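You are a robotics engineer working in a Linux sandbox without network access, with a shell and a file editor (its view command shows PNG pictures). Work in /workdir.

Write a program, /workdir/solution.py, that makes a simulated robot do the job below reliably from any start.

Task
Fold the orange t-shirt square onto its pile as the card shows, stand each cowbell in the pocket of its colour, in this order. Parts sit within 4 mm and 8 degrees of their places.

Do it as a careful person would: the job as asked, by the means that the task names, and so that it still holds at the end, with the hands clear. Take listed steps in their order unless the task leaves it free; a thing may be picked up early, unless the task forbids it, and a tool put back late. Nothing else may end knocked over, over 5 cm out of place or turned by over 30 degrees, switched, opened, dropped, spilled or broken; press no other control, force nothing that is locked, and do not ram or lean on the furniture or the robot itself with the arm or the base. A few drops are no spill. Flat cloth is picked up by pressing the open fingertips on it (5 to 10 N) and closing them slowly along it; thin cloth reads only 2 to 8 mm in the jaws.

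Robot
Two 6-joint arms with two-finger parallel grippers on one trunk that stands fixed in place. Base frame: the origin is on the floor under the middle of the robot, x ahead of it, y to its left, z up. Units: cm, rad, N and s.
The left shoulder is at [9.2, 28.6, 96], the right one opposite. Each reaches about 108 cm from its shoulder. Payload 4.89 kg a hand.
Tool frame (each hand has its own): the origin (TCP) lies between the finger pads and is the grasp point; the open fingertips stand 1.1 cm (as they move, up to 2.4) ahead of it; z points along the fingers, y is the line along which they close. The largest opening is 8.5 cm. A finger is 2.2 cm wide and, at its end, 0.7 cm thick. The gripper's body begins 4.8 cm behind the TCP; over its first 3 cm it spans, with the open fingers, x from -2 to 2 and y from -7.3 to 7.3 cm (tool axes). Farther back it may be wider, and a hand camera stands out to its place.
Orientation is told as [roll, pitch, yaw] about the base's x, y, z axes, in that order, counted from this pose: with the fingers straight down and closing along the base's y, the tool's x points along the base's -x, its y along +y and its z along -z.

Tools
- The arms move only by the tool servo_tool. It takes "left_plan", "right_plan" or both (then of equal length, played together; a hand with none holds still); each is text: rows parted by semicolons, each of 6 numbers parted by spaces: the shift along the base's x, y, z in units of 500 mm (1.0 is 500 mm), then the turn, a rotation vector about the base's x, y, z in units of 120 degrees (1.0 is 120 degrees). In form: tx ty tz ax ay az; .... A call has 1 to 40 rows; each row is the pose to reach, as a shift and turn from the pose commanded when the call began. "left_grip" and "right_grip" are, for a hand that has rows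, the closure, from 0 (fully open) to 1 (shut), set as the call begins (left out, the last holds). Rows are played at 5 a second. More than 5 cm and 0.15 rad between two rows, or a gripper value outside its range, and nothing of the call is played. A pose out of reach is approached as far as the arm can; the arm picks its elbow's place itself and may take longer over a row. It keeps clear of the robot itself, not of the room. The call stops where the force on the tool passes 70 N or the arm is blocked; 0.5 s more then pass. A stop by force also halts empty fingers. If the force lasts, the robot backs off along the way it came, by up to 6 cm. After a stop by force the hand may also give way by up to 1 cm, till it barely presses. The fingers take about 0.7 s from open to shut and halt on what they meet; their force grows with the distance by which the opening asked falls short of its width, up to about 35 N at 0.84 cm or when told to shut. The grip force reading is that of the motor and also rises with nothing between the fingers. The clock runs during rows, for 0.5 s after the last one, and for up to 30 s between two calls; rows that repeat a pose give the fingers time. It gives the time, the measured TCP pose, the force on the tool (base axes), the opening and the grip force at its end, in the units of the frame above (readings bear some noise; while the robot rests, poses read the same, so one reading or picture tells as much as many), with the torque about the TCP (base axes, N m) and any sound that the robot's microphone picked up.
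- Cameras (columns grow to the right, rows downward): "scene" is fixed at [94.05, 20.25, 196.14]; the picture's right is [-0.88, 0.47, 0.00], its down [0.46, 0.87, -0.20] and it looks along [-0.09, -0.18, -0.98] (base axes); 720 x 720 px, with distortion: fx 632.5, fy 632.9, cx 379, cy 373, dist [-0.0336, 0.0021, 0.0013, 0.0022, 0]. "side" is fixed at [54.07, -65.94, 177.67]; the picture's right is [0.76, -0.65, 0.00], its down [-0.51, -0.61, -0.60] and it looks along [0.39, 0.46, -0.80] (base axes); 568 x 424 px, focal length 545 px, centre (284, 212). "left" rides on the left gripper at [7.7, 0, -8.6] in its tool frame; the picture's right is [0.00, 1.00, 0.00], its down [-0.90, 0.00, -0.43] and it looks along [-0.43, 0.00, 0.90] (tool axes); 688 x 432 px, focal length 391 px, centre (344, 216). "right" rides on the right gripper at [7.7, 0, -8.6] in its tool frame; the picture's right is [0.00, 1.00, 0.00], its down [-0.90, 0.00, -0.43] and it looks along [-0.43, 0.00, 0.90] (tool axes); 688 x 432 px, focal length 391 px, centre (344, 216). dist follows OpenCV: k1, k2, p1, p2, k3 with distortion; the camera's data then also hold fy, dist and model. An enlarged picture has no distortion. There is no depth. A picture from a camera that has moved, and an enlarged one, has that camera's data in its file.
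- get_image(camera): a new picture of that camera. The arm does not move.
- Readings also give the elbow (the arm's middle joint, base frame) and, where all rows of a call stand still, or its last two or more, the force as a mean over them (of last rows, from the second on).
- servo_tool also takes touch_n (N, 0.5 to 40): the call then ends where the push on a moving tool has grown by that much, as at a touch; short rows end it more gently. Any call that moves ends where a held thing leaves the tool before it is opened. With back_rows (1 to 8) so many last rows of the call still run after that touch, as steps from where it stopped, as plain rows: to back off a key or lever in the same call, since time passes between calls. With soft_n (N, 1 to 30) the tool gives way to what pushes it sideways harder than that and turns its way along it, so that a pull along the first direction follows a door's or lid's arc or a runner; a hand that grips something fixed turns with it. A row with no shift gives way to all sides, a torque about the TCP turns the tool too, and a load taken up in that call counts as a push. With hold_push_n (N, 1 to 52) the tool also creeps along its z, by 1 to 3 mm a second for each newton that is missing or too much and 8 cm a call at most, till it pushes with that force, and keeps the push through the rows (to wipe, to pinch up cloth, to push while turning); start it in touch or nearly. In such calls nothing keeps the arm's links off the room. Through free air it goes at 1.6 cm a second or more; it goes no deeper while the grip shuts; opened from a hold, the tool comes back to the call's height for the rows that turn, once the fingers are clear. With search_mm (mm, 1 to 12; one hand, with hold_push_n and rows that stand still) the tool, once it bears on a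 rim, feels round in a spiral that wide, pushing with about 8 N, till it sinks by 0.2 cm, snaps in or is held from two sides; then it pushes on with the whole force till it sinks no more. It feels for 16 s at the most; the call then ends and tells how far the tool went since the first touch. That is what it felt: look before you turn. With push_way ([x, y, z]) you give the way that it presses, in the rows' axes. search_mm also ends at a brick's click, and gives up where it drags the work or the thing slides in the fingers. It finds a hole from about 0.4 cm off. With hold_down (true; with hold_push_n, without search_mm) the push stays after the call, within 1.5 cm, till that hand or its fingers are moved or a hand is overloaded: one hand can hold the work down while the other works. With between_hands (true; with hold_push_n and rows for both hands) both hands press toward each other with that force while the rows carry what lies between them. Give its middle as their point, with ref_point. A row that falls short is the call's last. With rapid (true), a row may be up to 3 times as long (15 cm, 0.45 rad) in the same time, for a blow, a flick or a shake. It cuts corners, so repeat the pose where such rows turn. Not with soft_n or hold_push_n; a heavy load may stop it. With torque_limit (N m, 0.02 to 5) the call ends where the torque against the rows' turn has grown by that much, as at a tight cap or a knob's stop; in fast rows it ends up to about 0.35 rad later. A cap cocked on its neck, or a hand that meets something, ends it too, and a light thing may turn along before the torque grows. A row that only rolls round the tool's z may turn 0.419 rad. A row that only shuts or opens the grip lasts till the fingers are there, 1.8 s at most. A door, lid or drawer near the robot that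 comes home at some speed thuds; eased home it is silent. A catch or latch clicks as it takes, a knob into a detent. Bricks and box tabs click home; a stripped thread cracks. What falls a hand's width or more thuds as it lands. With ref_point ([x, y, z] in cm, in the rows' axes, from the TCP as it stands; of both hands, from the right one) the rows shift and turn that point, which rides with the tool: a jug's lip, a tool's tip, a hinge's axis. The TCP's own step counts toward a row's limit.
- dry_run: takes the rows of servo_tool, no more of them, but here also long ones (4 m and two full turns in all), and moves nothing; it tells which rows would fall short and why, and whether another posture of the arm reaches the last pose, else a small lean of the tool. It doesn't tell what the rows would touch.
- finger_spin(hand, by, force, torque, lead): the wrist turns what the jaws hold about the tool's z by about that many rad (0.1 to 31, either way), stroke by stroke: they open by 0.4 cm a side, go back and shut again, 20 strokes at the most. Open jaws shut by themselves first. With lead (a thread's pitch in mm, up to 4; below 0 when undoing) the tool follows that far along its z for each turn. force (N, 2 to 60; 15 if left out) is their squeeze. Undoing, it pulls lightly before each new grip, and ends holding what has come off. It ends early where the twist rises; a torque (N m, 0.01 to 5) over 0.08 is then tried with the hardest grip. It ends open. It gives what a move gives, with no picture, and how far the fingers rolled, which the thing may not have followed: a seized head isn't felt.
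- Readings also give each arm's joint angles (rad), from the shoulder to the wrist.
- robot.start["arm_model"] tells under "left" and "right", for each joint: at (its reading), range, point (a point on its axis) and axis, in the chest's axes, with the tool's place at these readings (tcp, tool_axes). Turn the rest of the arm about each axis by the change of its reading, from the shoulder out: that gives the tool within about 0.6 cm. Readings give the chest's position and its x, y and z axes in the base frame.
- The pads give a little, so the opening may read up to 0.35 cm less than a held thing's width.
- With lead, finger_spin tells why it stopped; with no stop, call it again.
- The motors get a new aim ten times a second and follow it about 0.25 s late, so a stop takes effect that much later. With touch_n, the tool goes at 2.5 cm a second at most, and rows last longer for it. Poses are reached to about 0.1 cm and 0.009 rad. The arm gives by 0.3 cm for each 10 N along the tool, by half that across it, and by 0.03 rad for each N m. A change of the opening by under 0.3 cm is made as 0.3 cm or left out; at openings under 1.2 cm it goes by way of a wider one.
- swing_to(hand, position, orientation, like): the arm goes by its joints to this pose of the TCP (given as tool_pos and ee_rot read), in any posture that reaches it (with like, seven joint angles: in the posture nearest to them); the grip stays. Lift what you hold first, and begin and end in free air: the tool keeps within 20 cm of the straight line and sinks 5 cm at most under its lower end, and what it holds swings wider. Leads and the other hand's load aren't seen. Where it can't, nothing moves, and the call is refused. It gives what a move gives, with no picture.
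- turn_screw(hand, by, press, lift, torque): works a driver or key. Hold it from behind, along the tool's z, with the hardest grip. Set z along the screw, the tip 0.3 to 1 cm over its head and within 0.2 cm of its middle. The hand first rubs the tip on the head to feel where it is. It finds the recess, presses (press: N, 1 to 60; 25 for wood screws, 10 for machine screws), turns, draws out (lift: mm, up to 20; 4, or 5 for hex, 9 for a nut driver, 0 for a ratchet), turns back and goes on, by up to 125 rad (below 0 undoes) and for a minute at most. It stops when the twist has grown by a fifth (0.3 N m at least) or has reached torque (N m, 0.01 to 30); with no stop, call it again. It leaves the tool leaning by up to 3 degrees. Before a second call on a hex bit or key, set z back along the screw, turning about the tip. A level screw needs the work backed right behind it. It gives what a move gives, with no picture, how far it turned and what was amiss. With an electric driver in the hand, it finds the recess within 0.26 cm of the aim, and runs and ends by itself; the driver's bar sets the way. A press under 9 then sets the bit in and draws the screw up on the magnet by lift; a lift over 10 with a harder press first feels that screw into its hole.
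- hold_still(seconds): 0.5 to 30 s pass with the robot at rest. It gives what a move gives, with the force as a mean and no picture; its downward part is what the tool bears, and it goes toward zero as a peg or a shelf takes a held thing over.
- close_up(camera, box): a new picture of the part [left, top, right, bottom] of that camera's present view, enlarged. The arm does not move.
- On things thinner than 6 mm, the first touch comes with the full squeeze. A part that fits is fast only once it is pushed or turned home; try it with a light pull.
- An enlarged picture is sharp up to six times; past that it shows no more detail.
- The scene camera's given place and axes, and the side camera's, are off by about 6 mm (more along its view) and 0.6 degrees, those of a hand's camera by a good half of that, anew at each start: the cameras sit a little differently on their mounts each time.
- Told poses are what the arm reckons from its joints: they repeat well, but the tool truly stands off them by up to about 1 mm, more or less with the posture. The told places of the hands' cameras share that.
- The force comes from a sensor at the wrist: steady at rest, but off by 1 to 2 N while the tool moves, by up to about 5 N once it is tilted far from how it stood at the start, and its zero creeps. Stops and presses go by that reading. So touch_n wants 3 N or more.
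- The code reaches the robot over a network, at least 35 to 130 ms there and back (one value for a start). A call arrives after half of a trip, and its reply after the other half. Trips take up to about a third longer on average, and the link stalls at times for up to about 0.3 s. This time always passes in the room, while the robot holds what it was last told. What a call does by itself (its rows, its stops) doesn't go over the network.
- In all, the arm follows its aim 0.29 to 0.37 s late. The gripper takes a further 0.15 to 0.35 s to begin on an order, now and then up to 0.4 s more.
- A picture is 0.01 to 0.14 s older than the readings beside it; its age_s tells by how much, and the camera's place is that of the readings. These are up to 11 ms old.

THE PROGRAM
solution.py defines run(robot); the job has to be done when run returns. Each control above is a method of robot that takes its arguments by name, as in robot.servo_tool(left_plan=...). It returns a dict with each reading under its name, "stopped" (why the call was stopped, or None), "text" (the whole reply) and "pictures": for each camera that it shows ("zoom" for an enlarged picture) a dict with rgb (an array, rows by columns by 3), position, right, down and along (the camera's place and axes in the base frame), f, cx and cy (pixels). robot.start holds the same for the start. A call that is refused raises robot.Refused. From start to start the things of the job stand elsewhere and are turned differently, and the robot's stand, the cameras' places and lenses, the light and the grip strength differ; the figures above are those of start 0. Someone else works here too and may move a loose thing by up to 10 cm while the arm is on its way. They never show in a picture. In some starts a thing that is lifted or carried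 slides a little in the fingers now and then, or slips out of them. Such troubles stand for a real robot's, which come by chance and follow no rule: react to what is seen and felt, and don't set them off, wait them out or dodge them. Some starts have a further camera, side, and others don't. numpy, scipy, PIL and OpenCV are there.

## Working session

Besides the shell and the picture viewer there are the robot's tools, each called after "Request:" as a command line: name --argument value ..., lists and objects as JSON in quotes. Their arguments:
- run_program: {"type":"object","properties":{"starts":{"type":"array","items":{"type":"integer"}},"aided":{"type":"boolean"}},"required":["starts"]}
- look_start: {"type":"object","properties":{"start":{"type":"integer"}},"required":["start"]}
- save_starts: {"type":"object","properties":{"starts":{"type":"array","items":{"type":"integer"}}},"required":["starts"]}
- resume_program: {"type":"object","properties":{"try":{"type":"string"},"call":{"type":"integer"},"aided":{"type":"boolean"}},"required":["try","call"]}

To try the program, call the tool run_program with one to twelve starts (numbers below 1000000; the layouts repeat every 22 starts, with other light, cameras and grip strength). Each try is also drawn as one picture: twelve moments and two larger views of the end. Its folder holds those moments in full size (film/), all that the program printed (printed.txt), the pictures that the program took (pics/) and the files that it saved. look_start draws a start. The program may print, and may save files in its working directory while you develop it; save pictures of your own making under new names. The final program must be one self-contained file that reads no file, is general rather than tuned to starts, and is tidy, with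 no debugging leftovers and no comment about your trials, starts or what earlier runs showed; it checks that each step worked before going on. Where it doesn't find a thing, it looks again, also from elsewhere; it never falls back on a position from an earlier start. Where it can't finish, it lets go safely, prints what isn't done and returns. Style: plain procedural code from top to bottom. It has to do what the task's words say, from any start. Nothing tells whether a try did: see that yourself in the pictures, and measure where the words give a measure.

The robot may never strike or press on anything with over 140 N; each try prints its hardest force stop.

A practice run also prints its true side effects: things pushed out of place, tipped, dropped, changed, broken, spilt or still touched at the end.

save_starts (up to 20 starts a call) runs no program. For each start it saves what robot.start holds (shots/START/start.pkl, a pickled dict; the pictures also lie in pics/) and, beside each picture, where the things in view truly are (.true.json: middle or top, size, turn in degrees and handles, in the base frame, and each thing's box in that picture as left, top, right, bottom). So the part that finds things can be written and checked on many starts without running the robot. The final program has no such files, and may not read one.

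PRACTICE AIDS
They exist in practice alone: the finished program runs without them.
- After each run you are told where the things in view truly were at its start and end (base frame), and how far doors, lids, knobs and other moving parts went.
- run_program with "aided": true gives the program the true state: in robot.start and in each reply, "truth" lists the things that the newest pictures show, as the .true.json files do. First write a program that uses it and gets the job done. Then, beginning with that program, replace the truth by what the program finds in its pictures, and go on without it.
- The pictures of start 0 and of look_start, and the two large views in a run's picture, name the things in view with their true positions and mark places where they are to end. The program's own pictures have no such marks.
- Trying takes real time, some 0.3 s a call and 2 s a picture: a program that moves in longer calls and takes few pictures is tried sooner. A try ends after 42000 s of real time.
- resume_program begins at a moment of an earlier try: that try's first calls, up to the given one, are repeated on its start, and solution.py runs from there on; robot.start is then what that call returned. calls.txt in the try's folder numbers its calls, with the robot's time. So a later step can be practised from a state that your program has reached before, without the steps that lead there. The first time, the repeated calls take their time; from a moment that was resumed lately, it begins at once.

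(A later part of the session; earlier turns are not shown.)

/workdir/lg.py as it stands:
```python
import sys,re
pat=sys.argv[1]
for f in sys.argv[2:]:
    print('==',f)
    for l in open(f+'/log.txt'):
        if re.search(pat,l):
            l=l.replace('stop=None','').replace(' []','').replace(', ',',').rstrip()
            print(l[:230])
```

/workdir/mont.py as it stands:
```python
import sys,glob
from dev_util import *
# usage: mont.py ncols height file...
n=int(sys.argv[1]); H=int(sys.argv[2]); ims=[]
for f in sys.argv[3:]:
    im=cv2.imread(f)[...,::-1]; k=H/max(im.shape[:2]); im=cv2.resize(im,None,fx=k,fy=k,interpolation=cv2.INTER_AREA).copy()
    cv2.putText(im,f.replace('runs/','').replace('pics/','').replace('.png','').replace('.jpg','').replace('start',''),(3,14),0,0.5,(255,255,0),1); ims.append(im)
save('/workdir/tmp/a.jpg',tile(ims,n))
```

Request:
run_program --starts '[797,819,841,863,885,907,929,951,973,995,1017,1039]' --aided true

```text
start 797: the program ran to its end; ended at 172 s after 87 calls; force stops 0; side effects: none; picture: runs/011_start797/film.png
truly, at the start (base frame, cm): orange t-shirt middle [74.5, -2.8, 77.5], its own corners (two of the hem, then the upper outer ends) [[69.9, -3.0, 74.3], [73.9, -4.0, 74.1], [78.4, -10.4, 74.1], [73.4, 7.6, 74.1]], the middle of its top edge [79.9, -1.9, 74.7], 21% lying open; prize board middle [63.3, 40.1, 75.2], turned 1.0 degrees; gold cowbell middle [55.4, 44.8, 76.9], turned 109.0 degrees; silver cowbell middle [75.2, 27.4, 76.9], turned 22.0 degrees; red cowbell middle [69.7, 12.4, 76.9], turned -128.0 degrees; green cowbell middle [56.0, 36.6, 76.9], turned 35.0 degrees; blue cowbell middle [82.1, 30.9, 76.9], turned -131.0 degrees
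truly, at the end (base frame, cm): orange t-shirt middle [65.7, -36.4, 79.0], its own corners (two of the hem, then the upper outer ends) [[77.5, -32.6, 78.9], [76.0, -37.9, 78.4], [61.4, -36.5, 79.7], [67.3, -29.6, 79.4]], the middle of its top edge [75.7, -37.7, 80.7], 26% lying open; prize board middle [63.3, 40.1, 75.2], turned 1.0 degrees; gold cowbell middle [55.4, 44.8, 76.9], turned 109.0 degrees; silver cowbell middle [75.2, 27.4, 76.9], turned 22.0 degrees; red cowbell middle [91.0, 42.0, 76.9], turned -128.0 degrees; green cowbell middle [56.0, 36.6, 76.9], turned 35.0 degrees; blue cowbell middle [82.1, 30.9, 76.9], turned -131.0 degrees; folded orange t-shirt middle [68.6, -41.4, 77.1], turned -75.0 degrees; folded orange t-shirt middle [69.1, -37.7, 75.0], turned -82.0 degrees

start 819: the program ran to its end; ended at 174 s after 88 calls; force stops 0; side effects: none; picture: runs/011_start819/film.png
truly, at the start (base frame, cm): orange t-shirt middle [74.5, -2.8, 77.5], its own corners (two of the hem, then the upper outer ends) [[69.9, -3.0, 74.3], [73.9, -4.0, 74.1], [78.4, -10.4, 74.1], [73.4, 7.6, 74.1]], the middle of its top edge [79.9, -1.9, 74.7], 21% lying open; prize board middle [63.3, 40.1, 75.2], turned 1.0 degrees; gold cowbell middle [55.4, 44.8, 76.9], turned 109.0 degrees; silver cowbell middle [75.2, 27.4, 76.9], turned 22.0 degrees; red cowbell middle [69.7, 12.4, 76.9], turned -128.0 degrees; green cowbell middle [56.0, 36.6, 76.9], turned 35.0 degrees; blue cowbell middle [82.1, 30.9, 76.9], turned -131.0 degrees
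truly, at the end (base frame, cm): orange t-shirt middle [66.5, -36.4, 79.0], its own corners (two of the hem, then the upper outer ends) [[76.9, -32.4, 78.8], [77.1, -37.1, 79.5], [62.6, -36.5, 78.8], [68.9, -28.8, 78.1]], the middle of its top edge [77.2, -36.0, 79.7], 25% lying open; prize board middle [63.3, 40.1, 75.2], turned 1.0 degrees; gold cowbell middle [55.4, 44.8, 76.9], turned 109.0 degrees; silver cowbell middle [75.2, 27.4, 76.9], turned 22.0 degrees; red cowbell middle [90.9, 42.1, 76.9], turned -128.0 degrees; green cowbell middle [56.0, 36.6, 76.9], turned 35.0 degrees; blue cowbell middle [82.1, 30.9, 76.9], turned -131.0 degrees; folded orange t-shirt middle [68.4, -41.2, 77.1], turned -79.0 degrees; folded orange t-shirt middle [69.2, -38.2, 75.0], turned -83.0 degrees

start 841: the program ran to its end; ended at 181 s after 89 calls; force stops 0; side effects: none; picture: runs/011_start841/film.png
truly, at the start (base frame, cm): orange t-shirt middle [74.5, -2.8, 77.5], its own corners (two of the hem, then the upper outer ends) [[69.9, -3.0, 74.3], [73.9, -4.0, 74.1], [78.4, -10.4, 74.1], [73.4, 7.6, 74.1]], the middle of its top edge [79.9, -1.9, 74.7], 21% lying open; prize board middle [63.3, 40.1, 75.2], turned 1.0 degrees; gold cowbell middle [55.4, 44.8, 76.9], turned 109.0 degrees; silver cowbell middle [75.2, 27.4, 76.9], turned 22.0 degrees; red cowbell middle [69.7, 12.4, 76.9], turned -128.0 degrees; green cowbell middle [56.0, 36.6, 76.9], turned 35.0 degrees; blue cowbell middle [82.1, 30.9, 76.9], turned -131.0 degrees
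truly, at the end (base frame, cm): orange t-shirt middle [66.8, 3.4, 75.2], its own corners (two of the hem, then the upper outer ends) [[77.6, 8.5, 74.8], [78.2, 3.1, 75.3], [67.7, -9.3, 75.1], [69.0, 9.7, 76.4]], the middle of its top edge [77.2, 5.3, 75.2], 29% lying open; prize board middle [63.3, 40.1, 75.2], turned 1.0 degrees; gold cowbell middle [55.4, 44.8, 76.9], turned 109.0 degrees; silver cowbell middle [75.2, 27.4, 76.9], turned 22.0 degrees; red cowbell middle [91.1, 42.0, 76.9], turned -128.0 degrees; green cowbell middle [56.0, 36.6, 76.9], turned 35.0 degrees; blue cowbell middle [82.1, 30.9, 76.9], turned -131.0 degrees; folded orange t-shirt middle [67.8, -37.6, 77.1], turned -81.0 degrees; folded orange t-shirt middle [68.9, -36.5, 75.0], turned -84.0 degrees

start 863: the program ran to its end; ended at 173 s after 88 calls; force stops 0; side effects: none; picture: runs/011_start863/film.png
truly, at the start (base frame, cm): orange t-shirt middle [74.5, -2.8, 77.5], its own corners (two of the hem, then the upper outer ends) [[69.9, -3.0, 74.3], [73.9, -4.0, 74.1], [78.4, -10.4, 74.1], [73.4, 7.6, 74.1]], the middle of its top edge [79.9, -1.9, 74.7], 21% lying open; prize board middle [63.3, 40.1, 75.2], turned 1.0 degrees; gold cowbell middle [55.4, 44.8, 76.9], turned 109.0 degrees; silver cowbell middle [75.2, 27.4, 76.9], turned 22.0 degrees; red cowbell middle [69.7, 12.4, 76.9], turned -128.0 degrees; green cowbell middle [56.0, 36.6, 76.9], turned 35.0 degrees; blue cowbell middle [82.1, 30.9, 76.9], turned -131.0 degrees
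truly, at the end (base frame, cm): orange t-shirt middle [66.2, -38.8, 79.8], its own corners (two of the hem, then the upper outer ends) [[77.0, -35.9, 79.0], [76.3, -39.8, 78.3], [62.9, -40.6, 79.2], [69.0, -32.8, 80.0]], the middle of its top edge [76.1, -40.1, 81.4], 24% lying open; prize board middle [63.3, 40.1, 75.2], turned 1.0 degrees; gold cowbell middle [55.4, 44.8, 76.9], turned 109.0 degrees; silver cowbell middle [75.2, 27.4, 76.9], turned 22.0 degrees; red cowbell middle [91.0, 42.0, 76.9], turned -128.0 degrees; green cowbell middle [56.0, 36.6, 76.9], turned 35.0 degrees; blue cowbell middle [82.1, 30.9, 76.9], turned -131.0 degrees; folded orange t-shirt middle [68.3, -39.2, 77.1], turned -76.0 degrees; folded orange t-shirt middle [69.0, -36.8, 75.0], turned -83.0 degrees

start 885: the program ran to its end; ended at 167 s after 88 calls; force stops 0; side effects: none; picture: runs/011_start885/film.png
truly, at the start (base frame, cm): orange t-shirt middle [74.5, -2.8, 77.5], its own corners (two of the hem, then the upper outer ends) [[69.9, -3.0, 74.3], [73.9, -4.0, 74.1], [78.4, -10.4, 74.1], [73.4, 7.6, 74.1]], the middle of its top edge [79.9, -1.9, 74.7], 21% lying open; prize board middle [63.3, 40.1, 75.2], turned 1.0 degrees; gold cowbell middle [55.4, 44.8, 76.9], turned 109.0 degrees; silver cowbell middle [75.2, 27.4, 76.9], turned 22.0 degrees; red cowbell middle [69.7, 12.4, 76.9], turned -128.0 degrees; green cowbell middle [56.0, 36.6, 76.9], turned 35.0 degrees; blue cowbell middle [82.1, 30.9, 76.9], turned -131.0 degrees; folded orange t-shirt middle [67.8, -37.6, 77.1], turned -81.0 degrees
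truly, at the end (base frame, cm): orange t-shirt middle [66.3, -35.4, 79.1], its own corners (two of the hem, then the upper outer ends) [[78.0, -30.5, 78.8], [75.0, -39.5, 78.3], [63.2, -35.0, 79.4], [68.3, -29.4, 80.8]], the middle of its top edge [76.0, -36.7, 80.1], 26% lying open; prize board middle [63.3, 40.1, 75.2], turned 1.0 degrees; gold cowbell middle [55.4, 44.8, 76.9], turned 109.0 degrees; silver cowbell middle [75.2, 27.4, 76.9], turned 22.0 degrees; red cowbell middle [91.0, 42.0, 76.9], turned -128.0 degrees; green cowbell middle [56.0, 36.6, 76.9], turned 35.0 degrees; blue cowbell middle [82.1, 30.9, 76.9], turned -131.0 degrees; folded orange t-shirt middle [68.2, -39.4, 77.1], turned -79.0 degrees; folded orange t-shirt middle [69.0, -36.8, 75.0], turned -84.0 degrees

start 907: the program ran to its end; ended at 161 s after 85 calls; force stops 0; side effects: none; picture: runs/011_start907/film.png
truly, at the start (base frame, cm): orange t-shirt middle [74.5, -2.8, 77.5], its own corners (two of the hem, then the upper outer ends) [[69.9, -3.0, 74.3], [73.9, -4.0, 74.1], [78.4, -10.4, 74.1], [73.4, 7.6, 74.1]], the middle of its top edge [79.9, -1.9, 74.7], 21% lying open; prize board middle [63.3, 40.1, 75.2], turned 1.0 degrees; gold cowbell middle [55.4, 44.8, 76.9], turned 109.0 degrees; silver cowbell middle [75.2, 27.4, 76.9], turned 22.0 degrees; red cowbell middle [69.7, 12.4, 76.9], turned -128.0 degrees; green cowbell middle [56.0, 36.6, 76.9], turned 35.0 degrees; blue cowbell middle [82.1, 30.9, 76.9], turned -131.0 degrees
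truly, at the end (base frame, cm): orange t-shirt middle [64.8, -34.9, 78.9], its own corners (two of the hem, then the upper outer ends) [[72.1, -18.1, 75.2], [69.8, -37.6, 78.3], [61.3, -34.9, 79.6], [63.6, -31.7, 78.7]], the middle of its top edge [70.0, -44.4, 80.9], 28% lying open; prize board middle [63.3, 40.1, 75.2], turned 1.0 degrees; gold cowbell middle [55.4, 44.8, 76.9], turned 109.0 degrees; silver cowbell middle [75.2, 27.4, 76.9], turned 22.0 degrees; red cowbell middle [67.8, 12.4, 76.9], turned -132.0 degrees; green cowbell middle [56.0, 36.6, 76.9], turned 35.0 degrees; blue cowbell middle [82.1, 30.9, 76.9], turned -131.0 degrees; folded orange t-shirt middle [67.8, -37.6, 77.1], turned -81.0 degrees; folded orange t-shirt middle [68.9, -36.5, 75.0], turned -84.0 degrees

start 929: the program ran to its end; ended at 72 s after 30 calls; force stops 0; side effects: none; picture: runs/011_start929/film.png
truly, at the start (base frame, cm): orange t-shirt middle [74.5, -2.8, 77.5], its own corners (two of the hem, then the upper outer ends) [[69.9, -2.9, 74.3], [73.9, -4.0, 74.1], [78.4, -10.4, 74.1], [73.4, 7.6, 74.1]], the middle of its top edge [79.9, -1.9, 74.7], 21% lying open; prize board middle [63.3, 40.2, 75.2], turned 1.0 degrees; gold cowbell middle [55.4, 44.8, 76.9], turned 109.0 degrees; silver cowbell middle [75.2, 27.4, 76.9], turned 22.0 degrees; red cowbell middle [69.7, 12.4, 76.9], turned -128.0 degrees; green cowbell middle [56.0, 36.7, 76.9], turned 35.0 degrees; blue cowbell middle [82.1, 31.0, 76.9], turned -131.0 degrees
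truly, at the end (base frame, cm): orange t-shirt middle [73.6, 19.5, 76.2], its own corners (two of the hem, then the upper outer ends) [[62.4, 21.3, 74.9], [79.4, 25.1, 79.2], [63.3, 24.9, 74.6], [83.3, 20.6, 74.5]], the middle of its top edge [73.8, 14.4, 74.9], 23% lying open; prize board middle [63.3, 40.2, 75.2], turned 1.0 degrees; gold cowbell middle [55.4, 44.8, 76.9], turned 109.0 degrees; silver cowbell middle [75.2, 27.4, 76.9], turned 22.0 degrees; red cowbell middle [91.1, 42.0, 76.9], turned -128.0 degrees; green cowbell middle [56.0, 36.7, 76.9], turned 35.0 degrees; blue cowbell middle [82.1, 31.0, 76.9], turned -131.0 degrees; folded orange t-shirt middle [67.8, -37.6, 77.1], turned -81.0 degrees; folded orange t-shirt middle [68.9, -36.5, 75.0], turned -84.0 degrees

start 951: the program ran to its end; ended at 156 s after 80 calls; force stops 0; side effects: none; picture: runs/011_start951/film.png
truly, at the start (base frame, cm): orange t-shirt middle [74.5, -2.8, 77.5], its own corners (two of the hem, then the upper outer ends) [[69.9, -3.0, 74.3], [73.9, -4.0, 74.1], [78.4, -10.4, 74.1], [73.4, 7.6, 74.1]], the middle of its top edge [79.9, -1.9, 74.7], 21% lying open; prize board middle [63.3, 40.1, 75.2], turned 1.0 degrees; gold cowbell middle [55.4, 44.8, 76.9], turned 109.0 degrees; silver cowbell middle [75.2, 27.4, 76.9], turned 22.0 degrees; red cowbell middle [69.7, 12.4, 76.9], turned -128.0 degrees; green cowbell middle [56.0, 36.6, 76.9], turned 35.0 degrees; blue cowbell middle [82.1, 30.9, 76.9], turned -131.0 degrees; folded orange t-shirt middle [67.8, -37.6, 77.1], turned -81.0 degrees; folded orange t-shirt middle [68.9, -36.5, 75.0], turned -84.0 degrees
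truly, at the end (base frame, cm): orange t-shirt middle [66.0, -36.5, 79.3], its own corners (two of the hem, then the upper outer ends) [[76.9, -32.8, 79.5], [77.3, -39.2, 79.3], [62.9, -44.4, 79.0], [67.0, -30.8, 80.2]], the middle of its top edge [76.0, -34.6, 79.6], 24% lying open; prize board middle [63.3, 40.1, 75.2], turned 1.0 degrees; gold cowbell middle [55.4, 44.8, 76.9], turned 109.0 degrees; silver cowbell middle [75.2, 27.4, 76.9], turned 22.0 degrees; red cowbell middle [91.1, 42.0, 76.9], turned -128.0 degrees; green cowbell middle [56.0, 36.6, 76.9], turned 35.0 degrees; blue cowbell middle [82.1, 30.9, 76.9], turned -131.0 degrees; folded orange t-shirt middle [68.2, -40.7, 77.1], turned -77.0 degrees; folded orange t-shirt middle [69.0, -37.5, 75.0], turned -83.0 degrees

start 973: the program ran to its end; ended at 178 s after 90 calls; force stops 0; side effects: none; picture: runs/011_start973/film.png
truly, at the start (base frame, cm): orange t-shirt middle [74.5, -2.8, 77.5], its own corners (two of the hem, then the upper outer ends) [[69.9, -3.0, 74.3], [73.9, -4.0, 74.1], [78.4, -10.4, 74.1], [73.4, 7.6, 74.1]], the middle of its top edge [79.9, -1.9, 74.7], 21% lying open; prize board middle [63.3, 40.1, 75.2], turned 1.0 degrees; gold cowbell middle [55.4, 44.8, 76.9], turned 109.0 degrees; silver cowbell middle [75.2, 27.4, 76.9], turned 22.0 degrees; red cowbell middle [69.7, 12.4, 76.9], turned -128.0 degrees; green cowbell middle [56.0, 36.6, 76.9], turned 35.0 degrees; blue cowbell middle [82.1, 30.9, 76.9], turned -131.0 degrees; folded orange t-shirt middle [67.8, -37.6, 77.1], turned -81.0 degrees; folded orange t-shirt middle [68.9, -36.5, 75.0], turned -84.0 degrees
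truly, at the end (base frame, cm): orange t-shirt middle [65.8, -32.4, 78.6], its own corners (two of the hem, then the upper outer ends) [[73.0, -22.4, 74.8], [73.4, -25.9, 77.7], [66.1, -33.9, 79.8], [66.4, -27.0, 76.7]], the middle of its top edge [76.5, -36.3, 78.3], 30% lying open; prize board middle [63.3, 40.1, 75.2], turned 1.0 degrees; gold cowbell middle [55.4, 44.8, 76.9], turned 109.0 degrees; silver cowbell middle [75.2, 27.4, 76.9], turned 22.0 degrees; red cowbell middle [90.9, 42.1, 76.9], turned -128.0 degrees; green cowbell middle [56.0, 36.6, 76.9], turned 35.0 degrees; blue cowbell middle [82.1, 30.9, 76.9], turned -131.0 degrees; folded orange t-shirt middle [67.8, -37.6, 77.1], turned -81.0 degrees; folded orange t-shirt middle [68.9, -36.5, 75.0], turned -84.0 degrees

start 995: the program ran to its end; ended at 168 s after 88 calls; force stops 0; side effects: none; picture: runs/011_start995/film.png
truly, at the start (base frame, cm): orange t-shirt middle [74.5, -2.8, 77.5], its own corners (two of the hem, then the upper outer ends) [[69.9, -3.0, 74.3], [73.9, -4.0, 74.1], [78.4, -10.4, 74.1], [73.4, 7.6, 74.1]], the middle of its top edge [79.9, -1.9, 74.7], 21% lying open; prize board middle [63.3, 40.1, 75.2], turned 1.0 degrees; gold cowbell middle [55.4, 44.8, 76.9], turned 109.0 degrees; silver cowbell middle [75.2, 27.4, 76.9], turned 22.0 degrees; red cowbell middle [69.7, 12.4, 76.9], turned -128.0 degrees; green cowbell middle [56.0, 36.6, 76.9], turned 35.0 degrees; blue cowbell middle [82.1, 30.9, 76.9], turned -131.0 degrees; folded orange t-shirt middle [67.8, -37.6, 77.1], turned -81.0 degrees; folded orange t-shirt middle [68.9, -36.5, 75.0], turned -84.0 degrees
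truly, at the end (base frame, cm): orange t-shirt middle [66.1, -38.2, 79.7], its own corners (two of the hem, then the upper outer ends) [[76.4, -34.2, 79.0], [76.9, -38.4, 78.5], [64.2, -41.1, 80.2], [68.8, -33.9, 80.6]], the middle of its top edge [76.2, -40.9, 81.1], 24% lying open; prize board middle [63.3, 40.1, 75.2], turned 1.0 degrees; gold cowbell middle [55.4, 44.8, 76.9], turned 109.0 degrees; silver cowbell middle [75.2, 27.4, 76.9], turned 22.0 degrees; red cowbell middle [91.0, 42.0, 76.9], turned -128.0 degrees; green cowbell middle [56.0, 36.6, 76.9], turned 35.0 degrees; blue cowbell middle [82.1, 30.9, 76.9], turned -131.0 degrees; folded orange t-shirt middle [69.4, -41.1, 77.1], turned -71.0 degrees; folded orange t-shirt middle [69.3, -37.6, 75.0], turned -81.0 degrees

start 1017: the program ran to its end; ended at 169 s after 88 calls; force stops 0; side effects: none; picture: runs/011_start1017/film.png
truly, at the start (base frame, cm): orange t-shirt middle [74.5, -2.8, 77.5], its own corners (two of the hem, then the upper outer ends) [[69.9, -3.0, 74.3], [73.9, -4.0, 74.1], [78.4, -10.4, 74.1], [73.4, 7.6, 74.1]], the middle of its top edge [79.9, -1.9, 74.7], 21% lying open; prize board middle [63.3, 40.1, 75.2], turned 1.0 degrees; gold cowbell middle [55.4, 44.8, 76.9], turned 109.0 degrees; silver cowbell middle [75.2, 27.4, 76.9], turned 22.0 degrees; red cowbell middle [69.7, 12.4, 76.9], turned -128.0 degrees; green cowbell middle [56.0, 36.6, 76.9], turned 35.0 degrees; blue cowbell middle [82.1, 30.9, 76.9], turned -131.0 degrees
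truly, at the end (base frame, cm): orange t-shirt middle [66.8, -35.7, 79.2], its own corners (two of the hem, then the upper outer ends) [[61.7, -25.2, 75.8], [73.8, -22.5, 75.8], [68.5, -40.0, 79.3], [63.5, -33.5, 82.3]], the middle of its top edge [68.2, -27.1, 77.3], 29% lying open; prize board middle [63.3, 40.1, 75.2], turned 1.0 degrees; gold cowbell middle [55.4, 44.8, 76.9], turned 109.0 degrees; silver cowbell middle [76.3, 30.6, 76.9], turned -34.0 degrees; red cowbell middle [72.3, 21.9, 75.1], turned 121.0 degrees; green cowbell middle [56.0, 36.6, 76.9], turned 35.0 degrees; blue cowbell middle [82.1, 30.9, 76.9], turned -131.0 degrees; folded orange t-shirt middle [67.8, -38.1, 77.1], turned -81.0 degrees; folded orange t-shirt middle [68.9, -36.6, 75.0], turned -84.0 degrees

start 1039: the program ran to its end; ended at 153 s after 85 calls; force stops 0; side effects: none; picture: runs/011_start1039/film.png
truly, at the start (base frame, cm): orange t-shirt middle [74.5, -2.8, 77.5], its own corners (two of the hem, then the upper outer ends) [[69.9, -2.9, 74.3], [73.9, -4.0, 74.1], [78.4, -10.4, 74.1], [73.4, 7.6, 74.1]], the middle of its top edge [79.9, -1.9, 74.7], 21% lying open; prize board middle [63.3, 40.2, 75.2], turned 1.0 degrees; gold cowbell middle [55.4, 44.8, 76.9], turned 109.0 degrees; silver cowbell middle [75.2, 27.4, 76.9], turned 22.0 degrees; red cowbell middle [69.7, 12.4, 76.9], turned -128.0 degrees; green cowbell middle [56.0, 36.7, 76.9], turned 35.0 degrees; blue cowbell middle [82.1, 31.0, 76.9], turned -131.0 degrees
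truly, at the end (base frame, cm): orange t-shirt middle [65.9, -34.3, 78.9], its own corners (two of the hem, then the upper outer ends) [[74.1, -24.8, 74.4], [72.1, -37.4, 78.3], [66.2, -40.9, 79.1], [67.3, -25.6, 76.8]], the middle of its top edge [75.6, -33.9, 78.3], 27% lying open; prize board middle [63.3, 40.2, 75.2], turned 1.0 degrees; gold cowbell middle [55.4, 44.8, 76.9], turned 109.0 degrees; silver cowbell middle [75.2, 27.4, 76.9], turned 22.0 degrees; red cowbell middle [91.0, 42.0, 76.9], turned -128.0 degrees; green cowbell middle [56.0, 36.7, 76.9], turned 35.0 degrees; blue cowbell middle [82.1, 31.0, 76.9], turned -131.0 degrees; folded orange t-shirt middle [67.8, -37.6, 77.1], turned -81.0 degrees; folded orange t-shirt middle [68.9, -36.5, 75.0], turned -84.0 degrees
```

```bash
cd /workdir; python3 mont.py 6 320 runs/011_start{797,819,841,863,885,907,951,973,995,1017,1039}/s0*_fold2.jpg runs/011_start929/s02_lay1.jpg runs/011_start{797,819,841,863,885,907,951,973,995,1017,1039}/s0*_fold3.jpg; python3 lg.py 'EMPTY|stop=[^N]|Trace|^packet|^turned|press z|^top|^patted' runs/011_start{797,819,841,863,885,907,929,951,973,995,1017,1039} | cut -c1-170
```

```text
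== runs/011_start797
stretch t=55.8 real=1035 stop=stopped in row 2 (right hand): the force l [72.06,20.59,120.35] F[-0.1,-2.4,0.1] w0.24 g27.0 r [72.01,-20.7,120.31] F[-0.6,1.7,-0.6] w0.2 g2
packet [65.875  8.5  ] 0.0 20.125 22.375
press z [59.70664599 13.73230451 75.28141993] [72.05608377  3.383502   75.7147545 ]
turned [69.29086304  2.60817432] 11.309932708740234 22.675928115844727 20.15093421936035 want [68.   2.5] 9.01932144165039
top (array([ 67.89277649,-39.18481827]),6.188615322113037,22.172739028930664,23.515769958496094)
patted (array([ 67.93634033,-39.37799072]),5.25380277633667,22.27670669555664,23.348331451416016)
== runs/011_start819
stretch t=57.3 real=1034 stop=stopped in row 2 (left hand): the force  l [71.99,19.99,120.36] F[0.0,-2.0,-0.2] w0.21 g33.0 r [72.04,-19.98,120.37] F[-0.5,1.6,-0.1] w0.23 
packet [66.74849701  8.36799526] -2.7006301879882812 20.596202850341797 21.61393928527832
press z [60.95787702 13.71019284 74.98986143] [72.59944274  3.02371986 74.9393106 ]
turned [68.16897583  2.61560345] 8.812902450561523 21.955711364746094 20.024328231811523 want [68.          2.36799526] 8.857958793640137
top (array([ 67.66564941,-38.81284332]),5.000644207000732,21.94739532470703,22.82217788696289)
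patted (array([ 67.69926453,-38.96543884]),4.398705005645752,21.992721557617188,22.702165603637695)
== runs/011_start841
stretch t=54.6 real=915 stop=stopped in row 2 (left hand): the force  l [72.08,20.39,120.37] F[0.0,-1.9,-0.3] w0.19 g33.4 r [72.02,-20.33,120.26] F[0.0,2.5,-0.5] w0.19 g3
packet [66.8125  8.3125] 0.0 23.25 21.0
turned [67.91105652  1.94471073] 11.309930801391602 21.597288131713867 23.288789749145508 want [68.      2.3125] 9.090276718139648
top (array([ 67.49926758,-37.80780792]),8.746162414550781,20.822330474853516,17.210973739624023)
patted (array([ 67.4233017 ,-37.79904556]),8.686354637145996,20.769424438476562,17.227191925048828)
== runs/011_start863
stretch t=57.2 real=1067 stop=stopped in row 2 (right hand): the force l [71.97,19.38,120.36] F[1.1,-1.9,-0.1] w0.27 g23.1 r [72.01,-19.46,120.4] F[-0.6,1.4,-0.4] w0.32 g
packet [65.4375  8.5625] 0.0 19.75 22.0
turned [69.11312103  4.80295372] 26.886934280395508 22.253551483154297 19.174297332763672 want [68.      2.5625] 8.85795783996582
top (array([ 67.73381042,-39.1521225 ]),9.392448425292969,21.565046310424805,20.598852157592773)
patted (array([ 67.70713043,-39.20135498]),9.7824068069458,21.54419708251953,20.5842227935791)
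== runs/011_start885
stretch t=54.1 real=948 stop=stopped in row 2 (left hand): the force  l [72.04,20.26,120.31] F[-0.1,-1.8,-0.6] w0.19 g20.5 r [72.0,-20.24,120.44] F[-0.2,2.2,-0.3] w0.29 g
packet [67.86277771  9.5708847 ] -0.75384521484375 22.14117431640625 22.506275177001953
press z 75.11
turned [68.81689453  4.32223797] 17.102725982666016 22.94788932800293 22.120773315429688 want [68.         3.5708847] 8.23561954498291
top (array([ 67.625 ,-36.8125]),0.0,21.875,22.75)
patted (array([ 67.7104187 ,-37.15779495]),1.7714698314666748,21.936676025390625,22.44158935546875)
== runs/011_start907
bell t=10.5 real=29 stop=stopped in row 5 (left hand): the held t l [72.05,15.71,88.06] F[-0.2,-0.3,0.2] w0.0 g16.4 r [63.91,-38.0,107.98] F[0.5,-0.3,-0.7] w8.51 g0.1
stretch t=55.4 real=983 stop=stopped in row 2 (left hand): the force  l [72.07,21.07,120.3] F[-0.5,-2.5,-0.1] w0.3 g20.8 r [71.94,-21.12,120.3] F[0.4,2.5,0.1] w0.15 g20.4
packet [66.41874695 10.81875038] 8.130102157592773 21.743532180786133 22.715805053710938
top (array([ 66.51411438,-34.20163727]),8.56914234161377,21.129613876342773,25.709758758544922)
patted (array([ 66.46399689,-34.05120087]),10.56101131439209,21.2878360748291,25.226327896118164)
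== runs/011_start929
stretch t=56.8 real=1041 stop=stopped in row 2 (left hand): the force  l [72.07,20.95,120.3] F[-0.1,0.0,-0.6] w0.24 g24.7 r [72.04,-21.0,120.37] F[-0.6,-0.6,-0.2] w0.0 g1
Traceback (most recent call last):
== runs/011_start951
stretch t=52.3 real=915 stop=stopped in row 2 (left hand): the force  l [71.98,20.82,120.38] F[-0.1,-2.7,0.1] w0.29 g35.2 r [72.02,-20.73,120.33] F[-0.2,2.3,0.1] w0.16 g3
packet [66.5625  9.8125] 0.0 20.25 21.5
top (array([ 66.93296051,-38.56618881]),9.35297966003418,21.44489288330078,22.044172286987305)
patted (array([ 66.98310852,-38.58614731]),9.462322235107422,21.53626823425293,21.8856143951416)
== runs/011_start973
stretch t=56.7 real=984 stop=stopped in row 2 (left hand): the force  l [72.0,21.1,120.41] F[-0.3,-2.9,0.0] w0.2 g25.7 r [72.05,-21.1,120.3] F[0.1,2.8,-0.2] w0.2 g25.8
packet [64.875       8.87499809] 0.0 19.624996185302734 21.374996185302734
press z [58.62140192 14.14064068 75.78917941] [71.05186217  3.56256913 76.17203046]
turned [67.41120911  4.34266376] 22.348106384277344 21.968727111816406 19.973787307739258 want [68.          2.87499809] 9.582944869995117
top (array([ 66.6474762 ,-33.79846191]),5.440331935882568,21.29056739807129,26.036949157714844)
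patted (array([ 66.66905975,-33.73463058]),5.19442892074585,21.298534393310547,25.84795379638672)
== runs/011_start995
stretch t=54.4 real=937 stop=stopped in row 2 (left hand): the force  l [72.04,20.73,120.31] F[-0.2,-1.9,-0.1] w0.24 g39.6 r [71.97,-20.75,120.37] F[0.0,1.1,-0.5] w0.15 g
packet [65.59462738  9.87951088] -0.75384521484375 18.616809844970703 22.455293655395508
turned [69.74065399  6.75826359] 28.32744026184082 22.429183959960938 17.95830726623535 want [68.          3.87951088] 9.462323188781738
top (array([ 67.66875458,-38.88125229]),18.43494987487793,21.187259674072266,22.096412658691406)
patted (array([ 67.77066803,-39.01568604]),17.818889617919922,21.29313850402832,21.654396057128906)
== runs/011_start1017
bell t=9.9 real=20 stop=stopped in row 6 (left hand): the held t l [75.14,19.95,87.98] F[0.1,0.2,0.4] w0.0 g26.6 r [64.0,-37.94,107.96] F[-0.1,0.2,0.4] w8.53 g0.2
stretch t=54.2 real=936 stop=stopped in row 2 (right hand): the force l [71.9,20.68,120.41] F[0.4,-1.9,0.3] w0.2 g33.0 r [72.04,-20.63,120.28] F[0.4,1.2,-0.4] w0.2 g32.4
packet [67.69458771 12.13926601] 1.2319774627685547 23.571163177490234 26.29499626159668
press z 75.67
turned [66.13318634  5.53518486] -31.373001098632812 23.54446792602539 22.2169189453125 want [68.          6.13926601] 9.01932144165039
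top (array([ 66.6565094 ,-34.94335938]),10.713123321533203,21.447248458862305,22.061355590820312)
patted (array([ 66.69353485,-35.33375931]),10.12467098236084,21.450851440429688,22.000198364257812)
== runs/011_start1039
stretch t=55.6 real=1034 stop=stopped in row 2 (left hand): the force  l [72.04,20.77,120.27] F[0.1,-2.7,-0.4] w0.19 g37.8 r [72.01,-20.74,120.34] F[-0.3,2.6,-0.8] w0.19 
packet [66.60761261  8.84249496] -1.9251861572265625 20.08109474182129 22.789648056030273
top (array([ 66.37229919,-35.14419556]),7.957525730133057,21.51128387451172,22.544252395629883)
patted (array([ 66.40657806,-35.1394043 ]),7.95752477645874,21.476675033569336,22.613473892211914)
```

View /workdir/tmp/a.jpg

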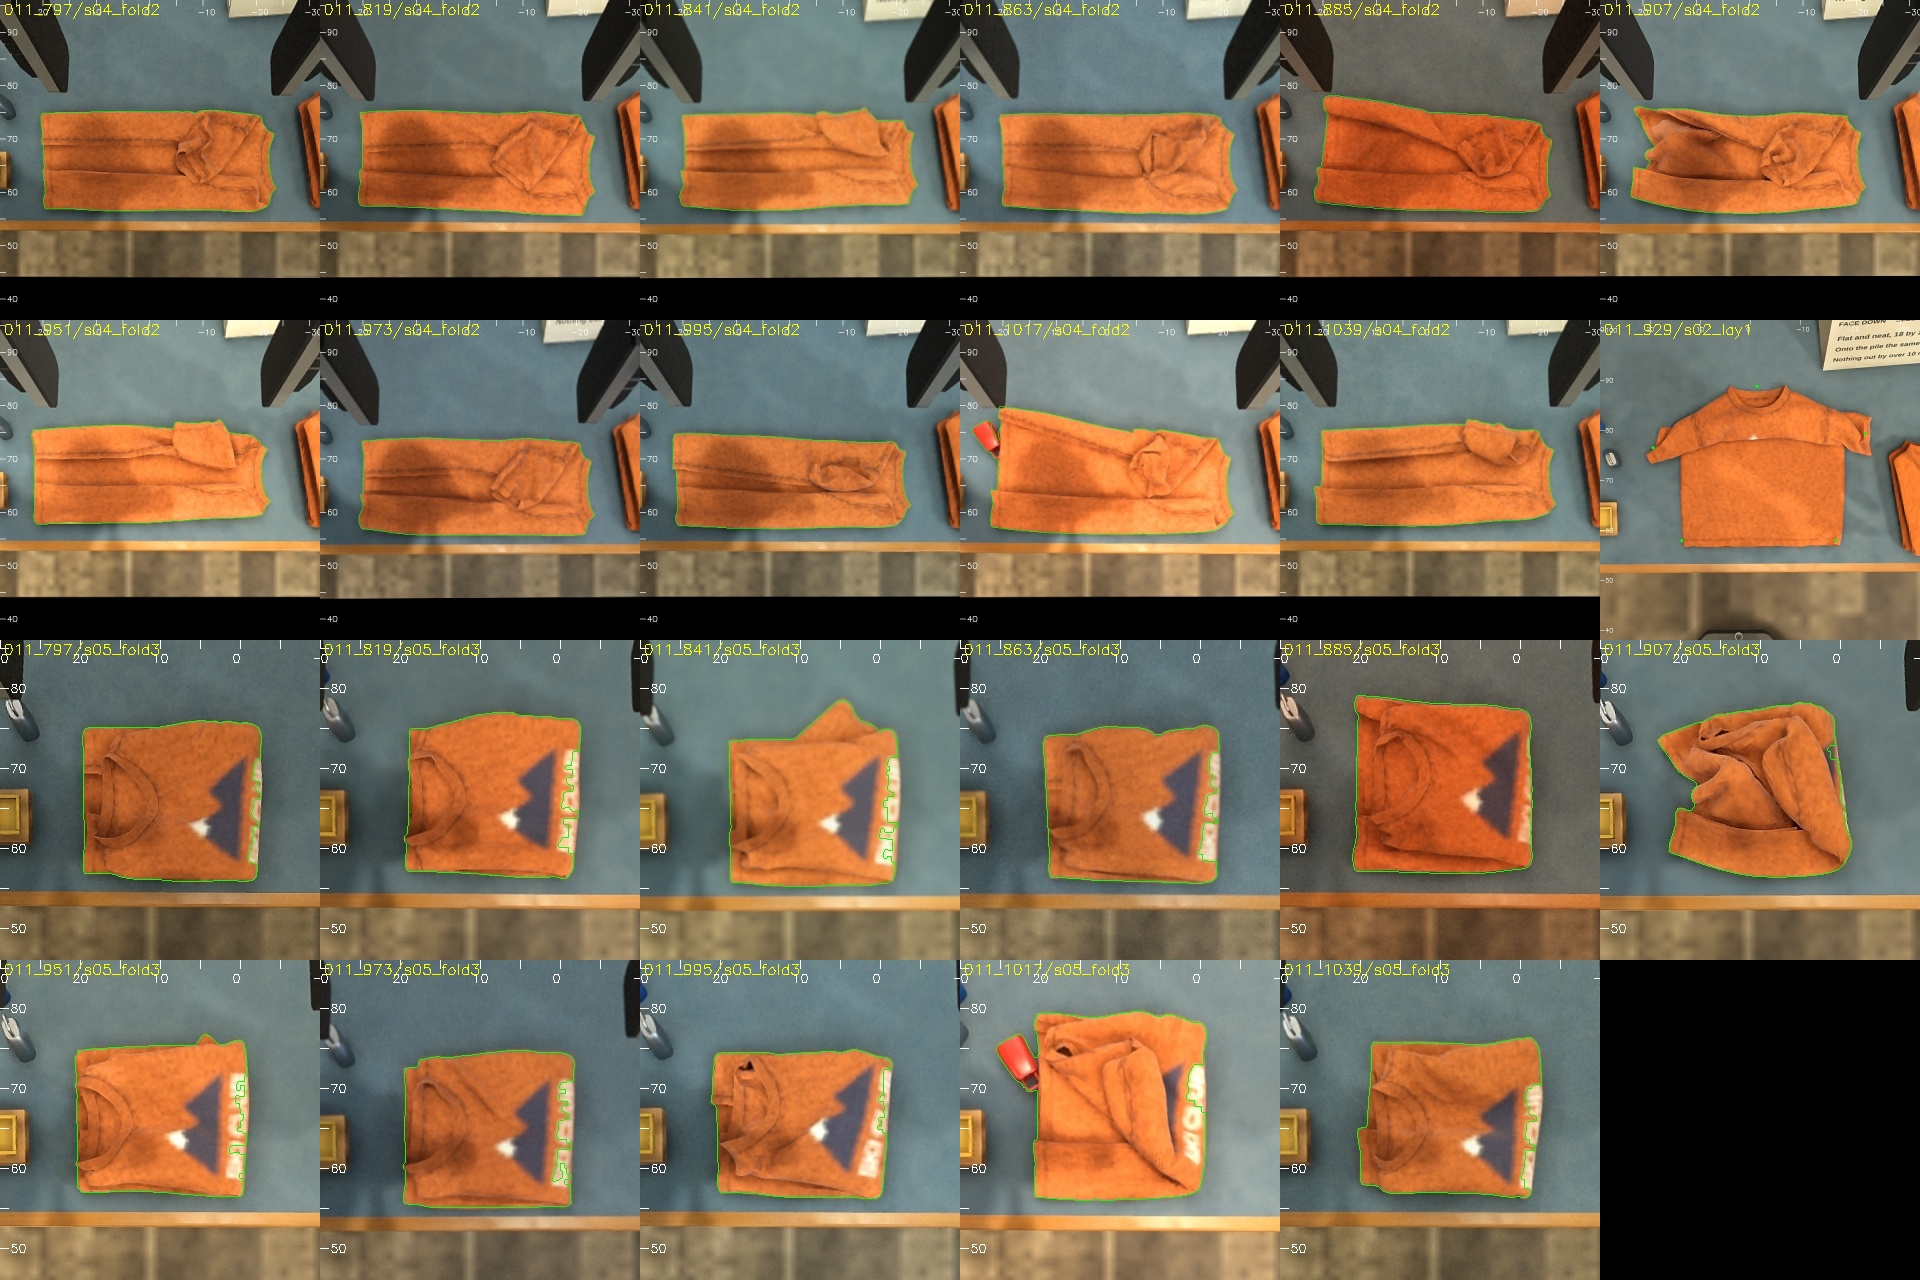

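```bash
cd /workdir; python3 mont.py 6 320 runs/011_start{797,819,841,863,885,973}/s0*_turned.jpg runs/011_start{797,819}/s*_top.jpg runs/011_start995/s0*_turned.jpg runs/011_start{863,885,973}/s*_top.jpg runs/011_start{951,995,1039}/s*_top.jpg runs/011_start{951,995,1039}/s*_held.jpg runs/011_start{797,819,863,885,973}/s*_held.jpg runs/011_start951/s*_mid.jpg; python3 lg.py '^shut|^fold3|^fold2|^lift2|^drag' runs/011_start{907,1017,929,841,973} | sed 's/real=[0-9]*//' | cut -c1-150;  python3 lg.py '^shut|^fold3|^bell' runs/008_start753 | cut -c1-200
```

```text
== runs/011_start907
shut t=25.9   l [71.51,6.65,76.74] F[0.8,-1.1,4.5] w0.48 g13.4 r [79.75,-12.2,76.89] F[-0.3,1.1,7.6] w0.33 g20.5
shut t=48.2   l [59.66,9.32,76.69] F[-1.0,-1.0,13.3] w0.3 g20.2 r [82.55,13.5,76.77] F[-0.1,-1.0,8.0] w0.15 g21.2
lift2 t=52.6   l [72.06,16.98,120.39] F[-0.1,0.3,-0.5] w0.3 g21.5 r [71.94,-17.02,120.39] F[0.1,0.2,-0.8] w0.15 g20.8
shut t=79.6   l [74.46,17.37,76.59] F[0.3,0.2,2.1] w0.22 g20.4 r [87.62,-7.51,76.74] F[-0.7,-0.1,3.6] w0.3 g20.7
fold2 t=84.7   l [74.0,17.46,77.2] F[-0.8,2.3,0.8] w0.22 g20.7 r [60.98,-7.42,77.22] F[0.3,0.2,1.2] w0.3 g21.4
shut t=99.2   l [71.27,-19.81,76.81] F[-0.2,1.2,3.1] w0.3 g21.0 r [55.64,-19.59,76.59] F[-1.6,-2.5,8.8] w0.0 g16.9
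fold3 t=104.8   l [72.9,17.7,78.43] F[2.0,0.0,1.5] w0.3 g20.9 r [57.32,16.56,78.3] F[-0.1,-0.2,1.9] w0.0 g17.0
shut t=126.2   l [55.96,41.97,100.07] F[-0.2,-0.1,-0.1] w8.47 g0.1 r [75.28,12.03,77.33] F[-1.9,1.5,7.8] w0.55 g20.5
drag t=140.4   l [55.98,41.97,100.06] F[-0.2,-0.2,0.3] w8.47 g0.1 r [68.73,-46.23,81.33] F[0.6,0.3,0.2] w0.48 g21.3
== runs/011_start1017
shut t=25.8   l [71.53,6.58,76.79] F[-0.7,-1.2,6.7] w0.41 g33.5 r [79.78,-12.22,76.9] F[-1.3,-0.1,8.2] w0.29 g32.9
shut t=46.6   l [60.65,9.8,76.81] F[0.6,-3.0,12.3] w0.2 g32.9 r [82.66,13.09,76.75] F[1.3,-2.5,8.5] w0.2 g32.4
lift2 t=51.7   l [71.9,17.03,120.41] F[0.4,-0.5,0.2] w0.2 g32.6 r [71.99,-16.86,120.31] F[0.3,-0.5,-0.5] w0.2 g32.8
shut t=79.5   l [81.54,21.8,76.43] F[0.4,0.1,1.1] w0.0 g26.5 r [86.13,-8.89,76.62] F[0.3,-0.6,4.3] w0.2 g33.0
fold2 t=83.3   l [66.42,21.72,77.08] F[0.9,-0.5,-1.3] w0.0 g26.3 r [61.64,-8.77,77.19] F[1.1,-2.7,-1.0] w0.2 g32.9
shut t=97.8   l [70.45,-21.33,76.73] F[-0.3,2.4,3.4] w0.23 g33.2 r [55.65,-21.06,76.58] F[1.2,-5.3,3.9] w0.0 g19.9
fold3 t=102.8   l [74.11,19.68,78.32] F[1.1,-2.1,-0.3] w0.23 g32.8 r [59.18,18.22,78.23] F[1.4,-1.5,-1.3] w0.0 g20.4
shut t=140.6   l [52.05,29.96,100.04] F[-0.3,0.3,0.8] w8.53 g0.2 r [60.73,-3.24,77.23] F[0.2,-1.3,0.2] w0.35 g32.7
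drag t=145.5   l [52.05,29.96,100.04] F[-0.2,0.6,0.8] w8.53 g0.1 r [65.98,-29.85,87.08] F[-0.8,-0.7,-0.8] w0.35 g32.9
drag t=148.4   l [52.05,29.96,100.04] F[-0.4,0.7,0.6] w8.53 g0.1 r [68.55,-46.01,81.15] F[-1.3,-0.4,-0.4] w0.35 g32.4
== runs/011_start929
shut t=25.0   l [71.55,6.53,76.8] F[-0.6,-1.6,5.5] w0.48 g15.5 r [79.82,-12.32,76.85] F[-2.0,2.8,5.7] w0.24 g24.4
shut t=50.2   l [57.88,12.72,76.8] F[1.5,-3.5,13.9] w0.24 g24.3 r [83.21,13.49,76.81] F[1.1,-1.9,9.5] w0.44 g5.1
lift2 t=54.2   l [72.03,16.92,120.39] F[-0.1,-0.8,-0.6] w0.24 g25.3 r [72.0,-17.03,120.36] F[0.4,0.9,-0.4] w0.36 g3.5
== runs/011_start841
shut t=25.4   l [71.51,6.54,76.78] F[-0.3,-1.2,6.9] w0.43 g21.7 r [79.77,-12.31,76.87] F[0.7,2.9,6.4] w0.24 g33.8
shut t=46.8   l [59.66,9.91,76.78] F[-1.7,-4.1,14.7] w0.24 g33.9 r [82.91,13.28,76.77] F[1.6,-1.1,8.5] w0.24 g33.5
lift2 t=52.1   l [72.05,17.02,120.39] F[-0.8,-1.1,-0.5] w0.19 g33.2 r [72.04,-16.95,120.37] F[-0.1,0.8,-0.4] w0.19 g34.0
shut t=84.1   l [80.16,17.74,76.64] F[-0.2,-0.8,3.4] w0.19 g34.4 r [80.27,-16.35,76.63] F[-0.2,-0.3,4.4] w0.41 g6.4
fold2 t=87.8   l [66.96,17.83,77.16] F[-1.4,-0.9,-0.4] w0.19 g33.9 r [66.41,-16.43,77.18] F[1.6,1.6,0.2] w0.41 g7.5
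shut t=106.1   l [72.63,-20.51,76.82] F[-1.2,-0.1,3.3] w0.55 g5.5 r [58.09,-22.11,76.77] F[3.2,4.1,10.5] w0.24 g33.9
fold3 t=111.2   l [71.94,15.33,78.38] F[-0.1,-0.7,0.1] w0.31 g33.7 r [57.31,16.11,78.32] F[0.9,0.0,0.0] w0.24 g34.3
shut t=152.1   l [51.89,30.02,100.04] F[0.2,-0.7,0.4] w8.52 g0.0 r [69.87,-8.08,77.22] F[0.8,0.5,-0.6] w0.0 g27.3
drag t=156.0   l [51.92,30.0,100.03] F[-0.2,0.1,0.3] w8.52 g0.1 r [66.67,-30.73,87.27] F[2.5,1.9,-0.5] w0.0 g27.4
drag t=159.1   l [51.92,29.99,100.03] F[-0.2,0.3,0.2] w8.52 g0.0 r [69.29,-46.95,81.44] F[2.3,1.9,-0.3] w0.0 g26.9
== runs/011_start973
shut t=27.5   l [71.45,6.57,76.7] F[-0.8,-1.0,5.1] w0.45 g26.0 r [79.8,-12.27,76.85] F[-0.5,-0.1,6.7] w0.25 g25.3
shut t=49.4   l [59.65,10.14,76.7] F[-0.5,-2.6,11.2] w0.25 g26.3 r [83.19,13.39,76.69] F[1.1,-1.8,6.7] w0.2 g25.9
lift2 t=53.9   l [72.02,16.98,120.37] F[-0.8,-0.1,-0.3] w0.2 g26.2 r [71.98,-17.02,120.36] F[-0.2,0.3,-0.8] w0.2 g25.5
shut t=80.7   l [79.32,17.88,76.57] F[-0.3,-0.5,3.2] w0.25 g26.2 r [86.74,-9.82,76.62] F[-0.9,0.2,2.3] w0.36 g25.3
fold2 t=84.8   l [66.57,17.91,77.11] F[-0.8,-0.1,-0.3] w0.25 g26.2 r [60.96,-9.73,77.23] F[2.5,-2.2,-0.3] w0.31 g25.8
shut t=103.7   l [70.72,-20.84,76.67] F[-0.5,-0.4,2.8] w0.31 g10.8 r [56.08,-21.7,76.76] F[2.0,0.2,9.0] w0.28 g25.8
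fold3 t=108.8   l [71.19,16.83,78.35] F[-0.4,0.0,0.4] w0.31 g10.3 r [56.55,16.9,78.31] F[2.1,-0.1,-0.7] w0.28 g25.9
shut t=149.1   l [52.05,29.98,100.04] F[-0.5,-0.2,-0.1] w8.51 g0.0 r [70.71,-3.71,77.12] F[0.2,0.8,3.1] w0.53 g25.4
drag t=154.6   l [52.06,29.98,100.04] F[-0.7,-0.4,-0.1] w8.51 g0.0 r [65.99,-30.34,86.99] F[0.5,-1.2,1.9] w0.48 g25.5
drag t=157.7   l [52.06,29.98,100.04] F[-0.8,-0.3,-0.2] w8.51 g0.1 r [68.73,-46.49,81.03] F[0.3,-0.1,2.3] w0.48 g25.7
== runs/008_start753
bell t=7.8 real=25  l [69.69,12.4,77.27] F[0.4,-0.3,0.3] w5.53 g0.0 r [64.0,-44.03,108.04] F[0.0,0.0,0.8] w8.52 g0.0
bell t=10.8 real=44 stop=stopped in row 6 (left hand): the held t l [74.51,19.04,87.93] F[-0.2,-1.0,0.1] w0.0 g32.6 r [64.0,-44.03,108.04] F[-0.4,0.2,0.9] w8.52 g0.0
shut t=25.4 real=293  l [71.51,6.57,76.79] F[0.2,-1.3,6.4] w0.4 g42.7 r [79.8,-12.28,76.88] F[0.3,2.1,6.8] w0.23 g43.3
shut t=46.8 real=837  l [59.61,9.93,76.8] F[1.2,-2.6,14.4] w0.2 g42.6 r [83.03,13.23,76.72] F[0.1,-1.3,5.8] w0.2 g42.7
shut t=81.0 real=1459  l [81.54,19.16,76.62] F[0.3,-0.4,4.1] w0.0 g34.1 r [89.34,-10.46,76.63] F[-0.9,0.4,4.4] w0.2 g42.7
shut t=105.3 real=1780  l [60.55,20.6,76.92] F[1.3,-2.4,15.0] w0.16 g42.4 r [73.33,20.12,76.75] F[-0.9,-0.6,4.0] w0.16 g42.9
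fold3 t=111.2 real=1927  l [57.84,-20.11,78.31] F[1.2,0.7,0.8] w0.16 g42.9 r [70.89,-20.96,78.47] F[0.3,0.8,0.0] w0.16 g42.5
shut t=134.1 real=2246  l [58.86,-19.18,77.17] F[-0.6,2.3,14.2] w0.68 g21.3 r [72.75,-18.96,77.09] F[0.4,1.5,8.3] w0.72 g24.3
shut t=167.5 real=3159  l [52.02,19.89,100.06] F[0.4,0.0,0.1] w8.52 g0.1 r [74.73,-18.2,77.06] F[-0.3,0.3,4.1] w1.64 g2.9
```

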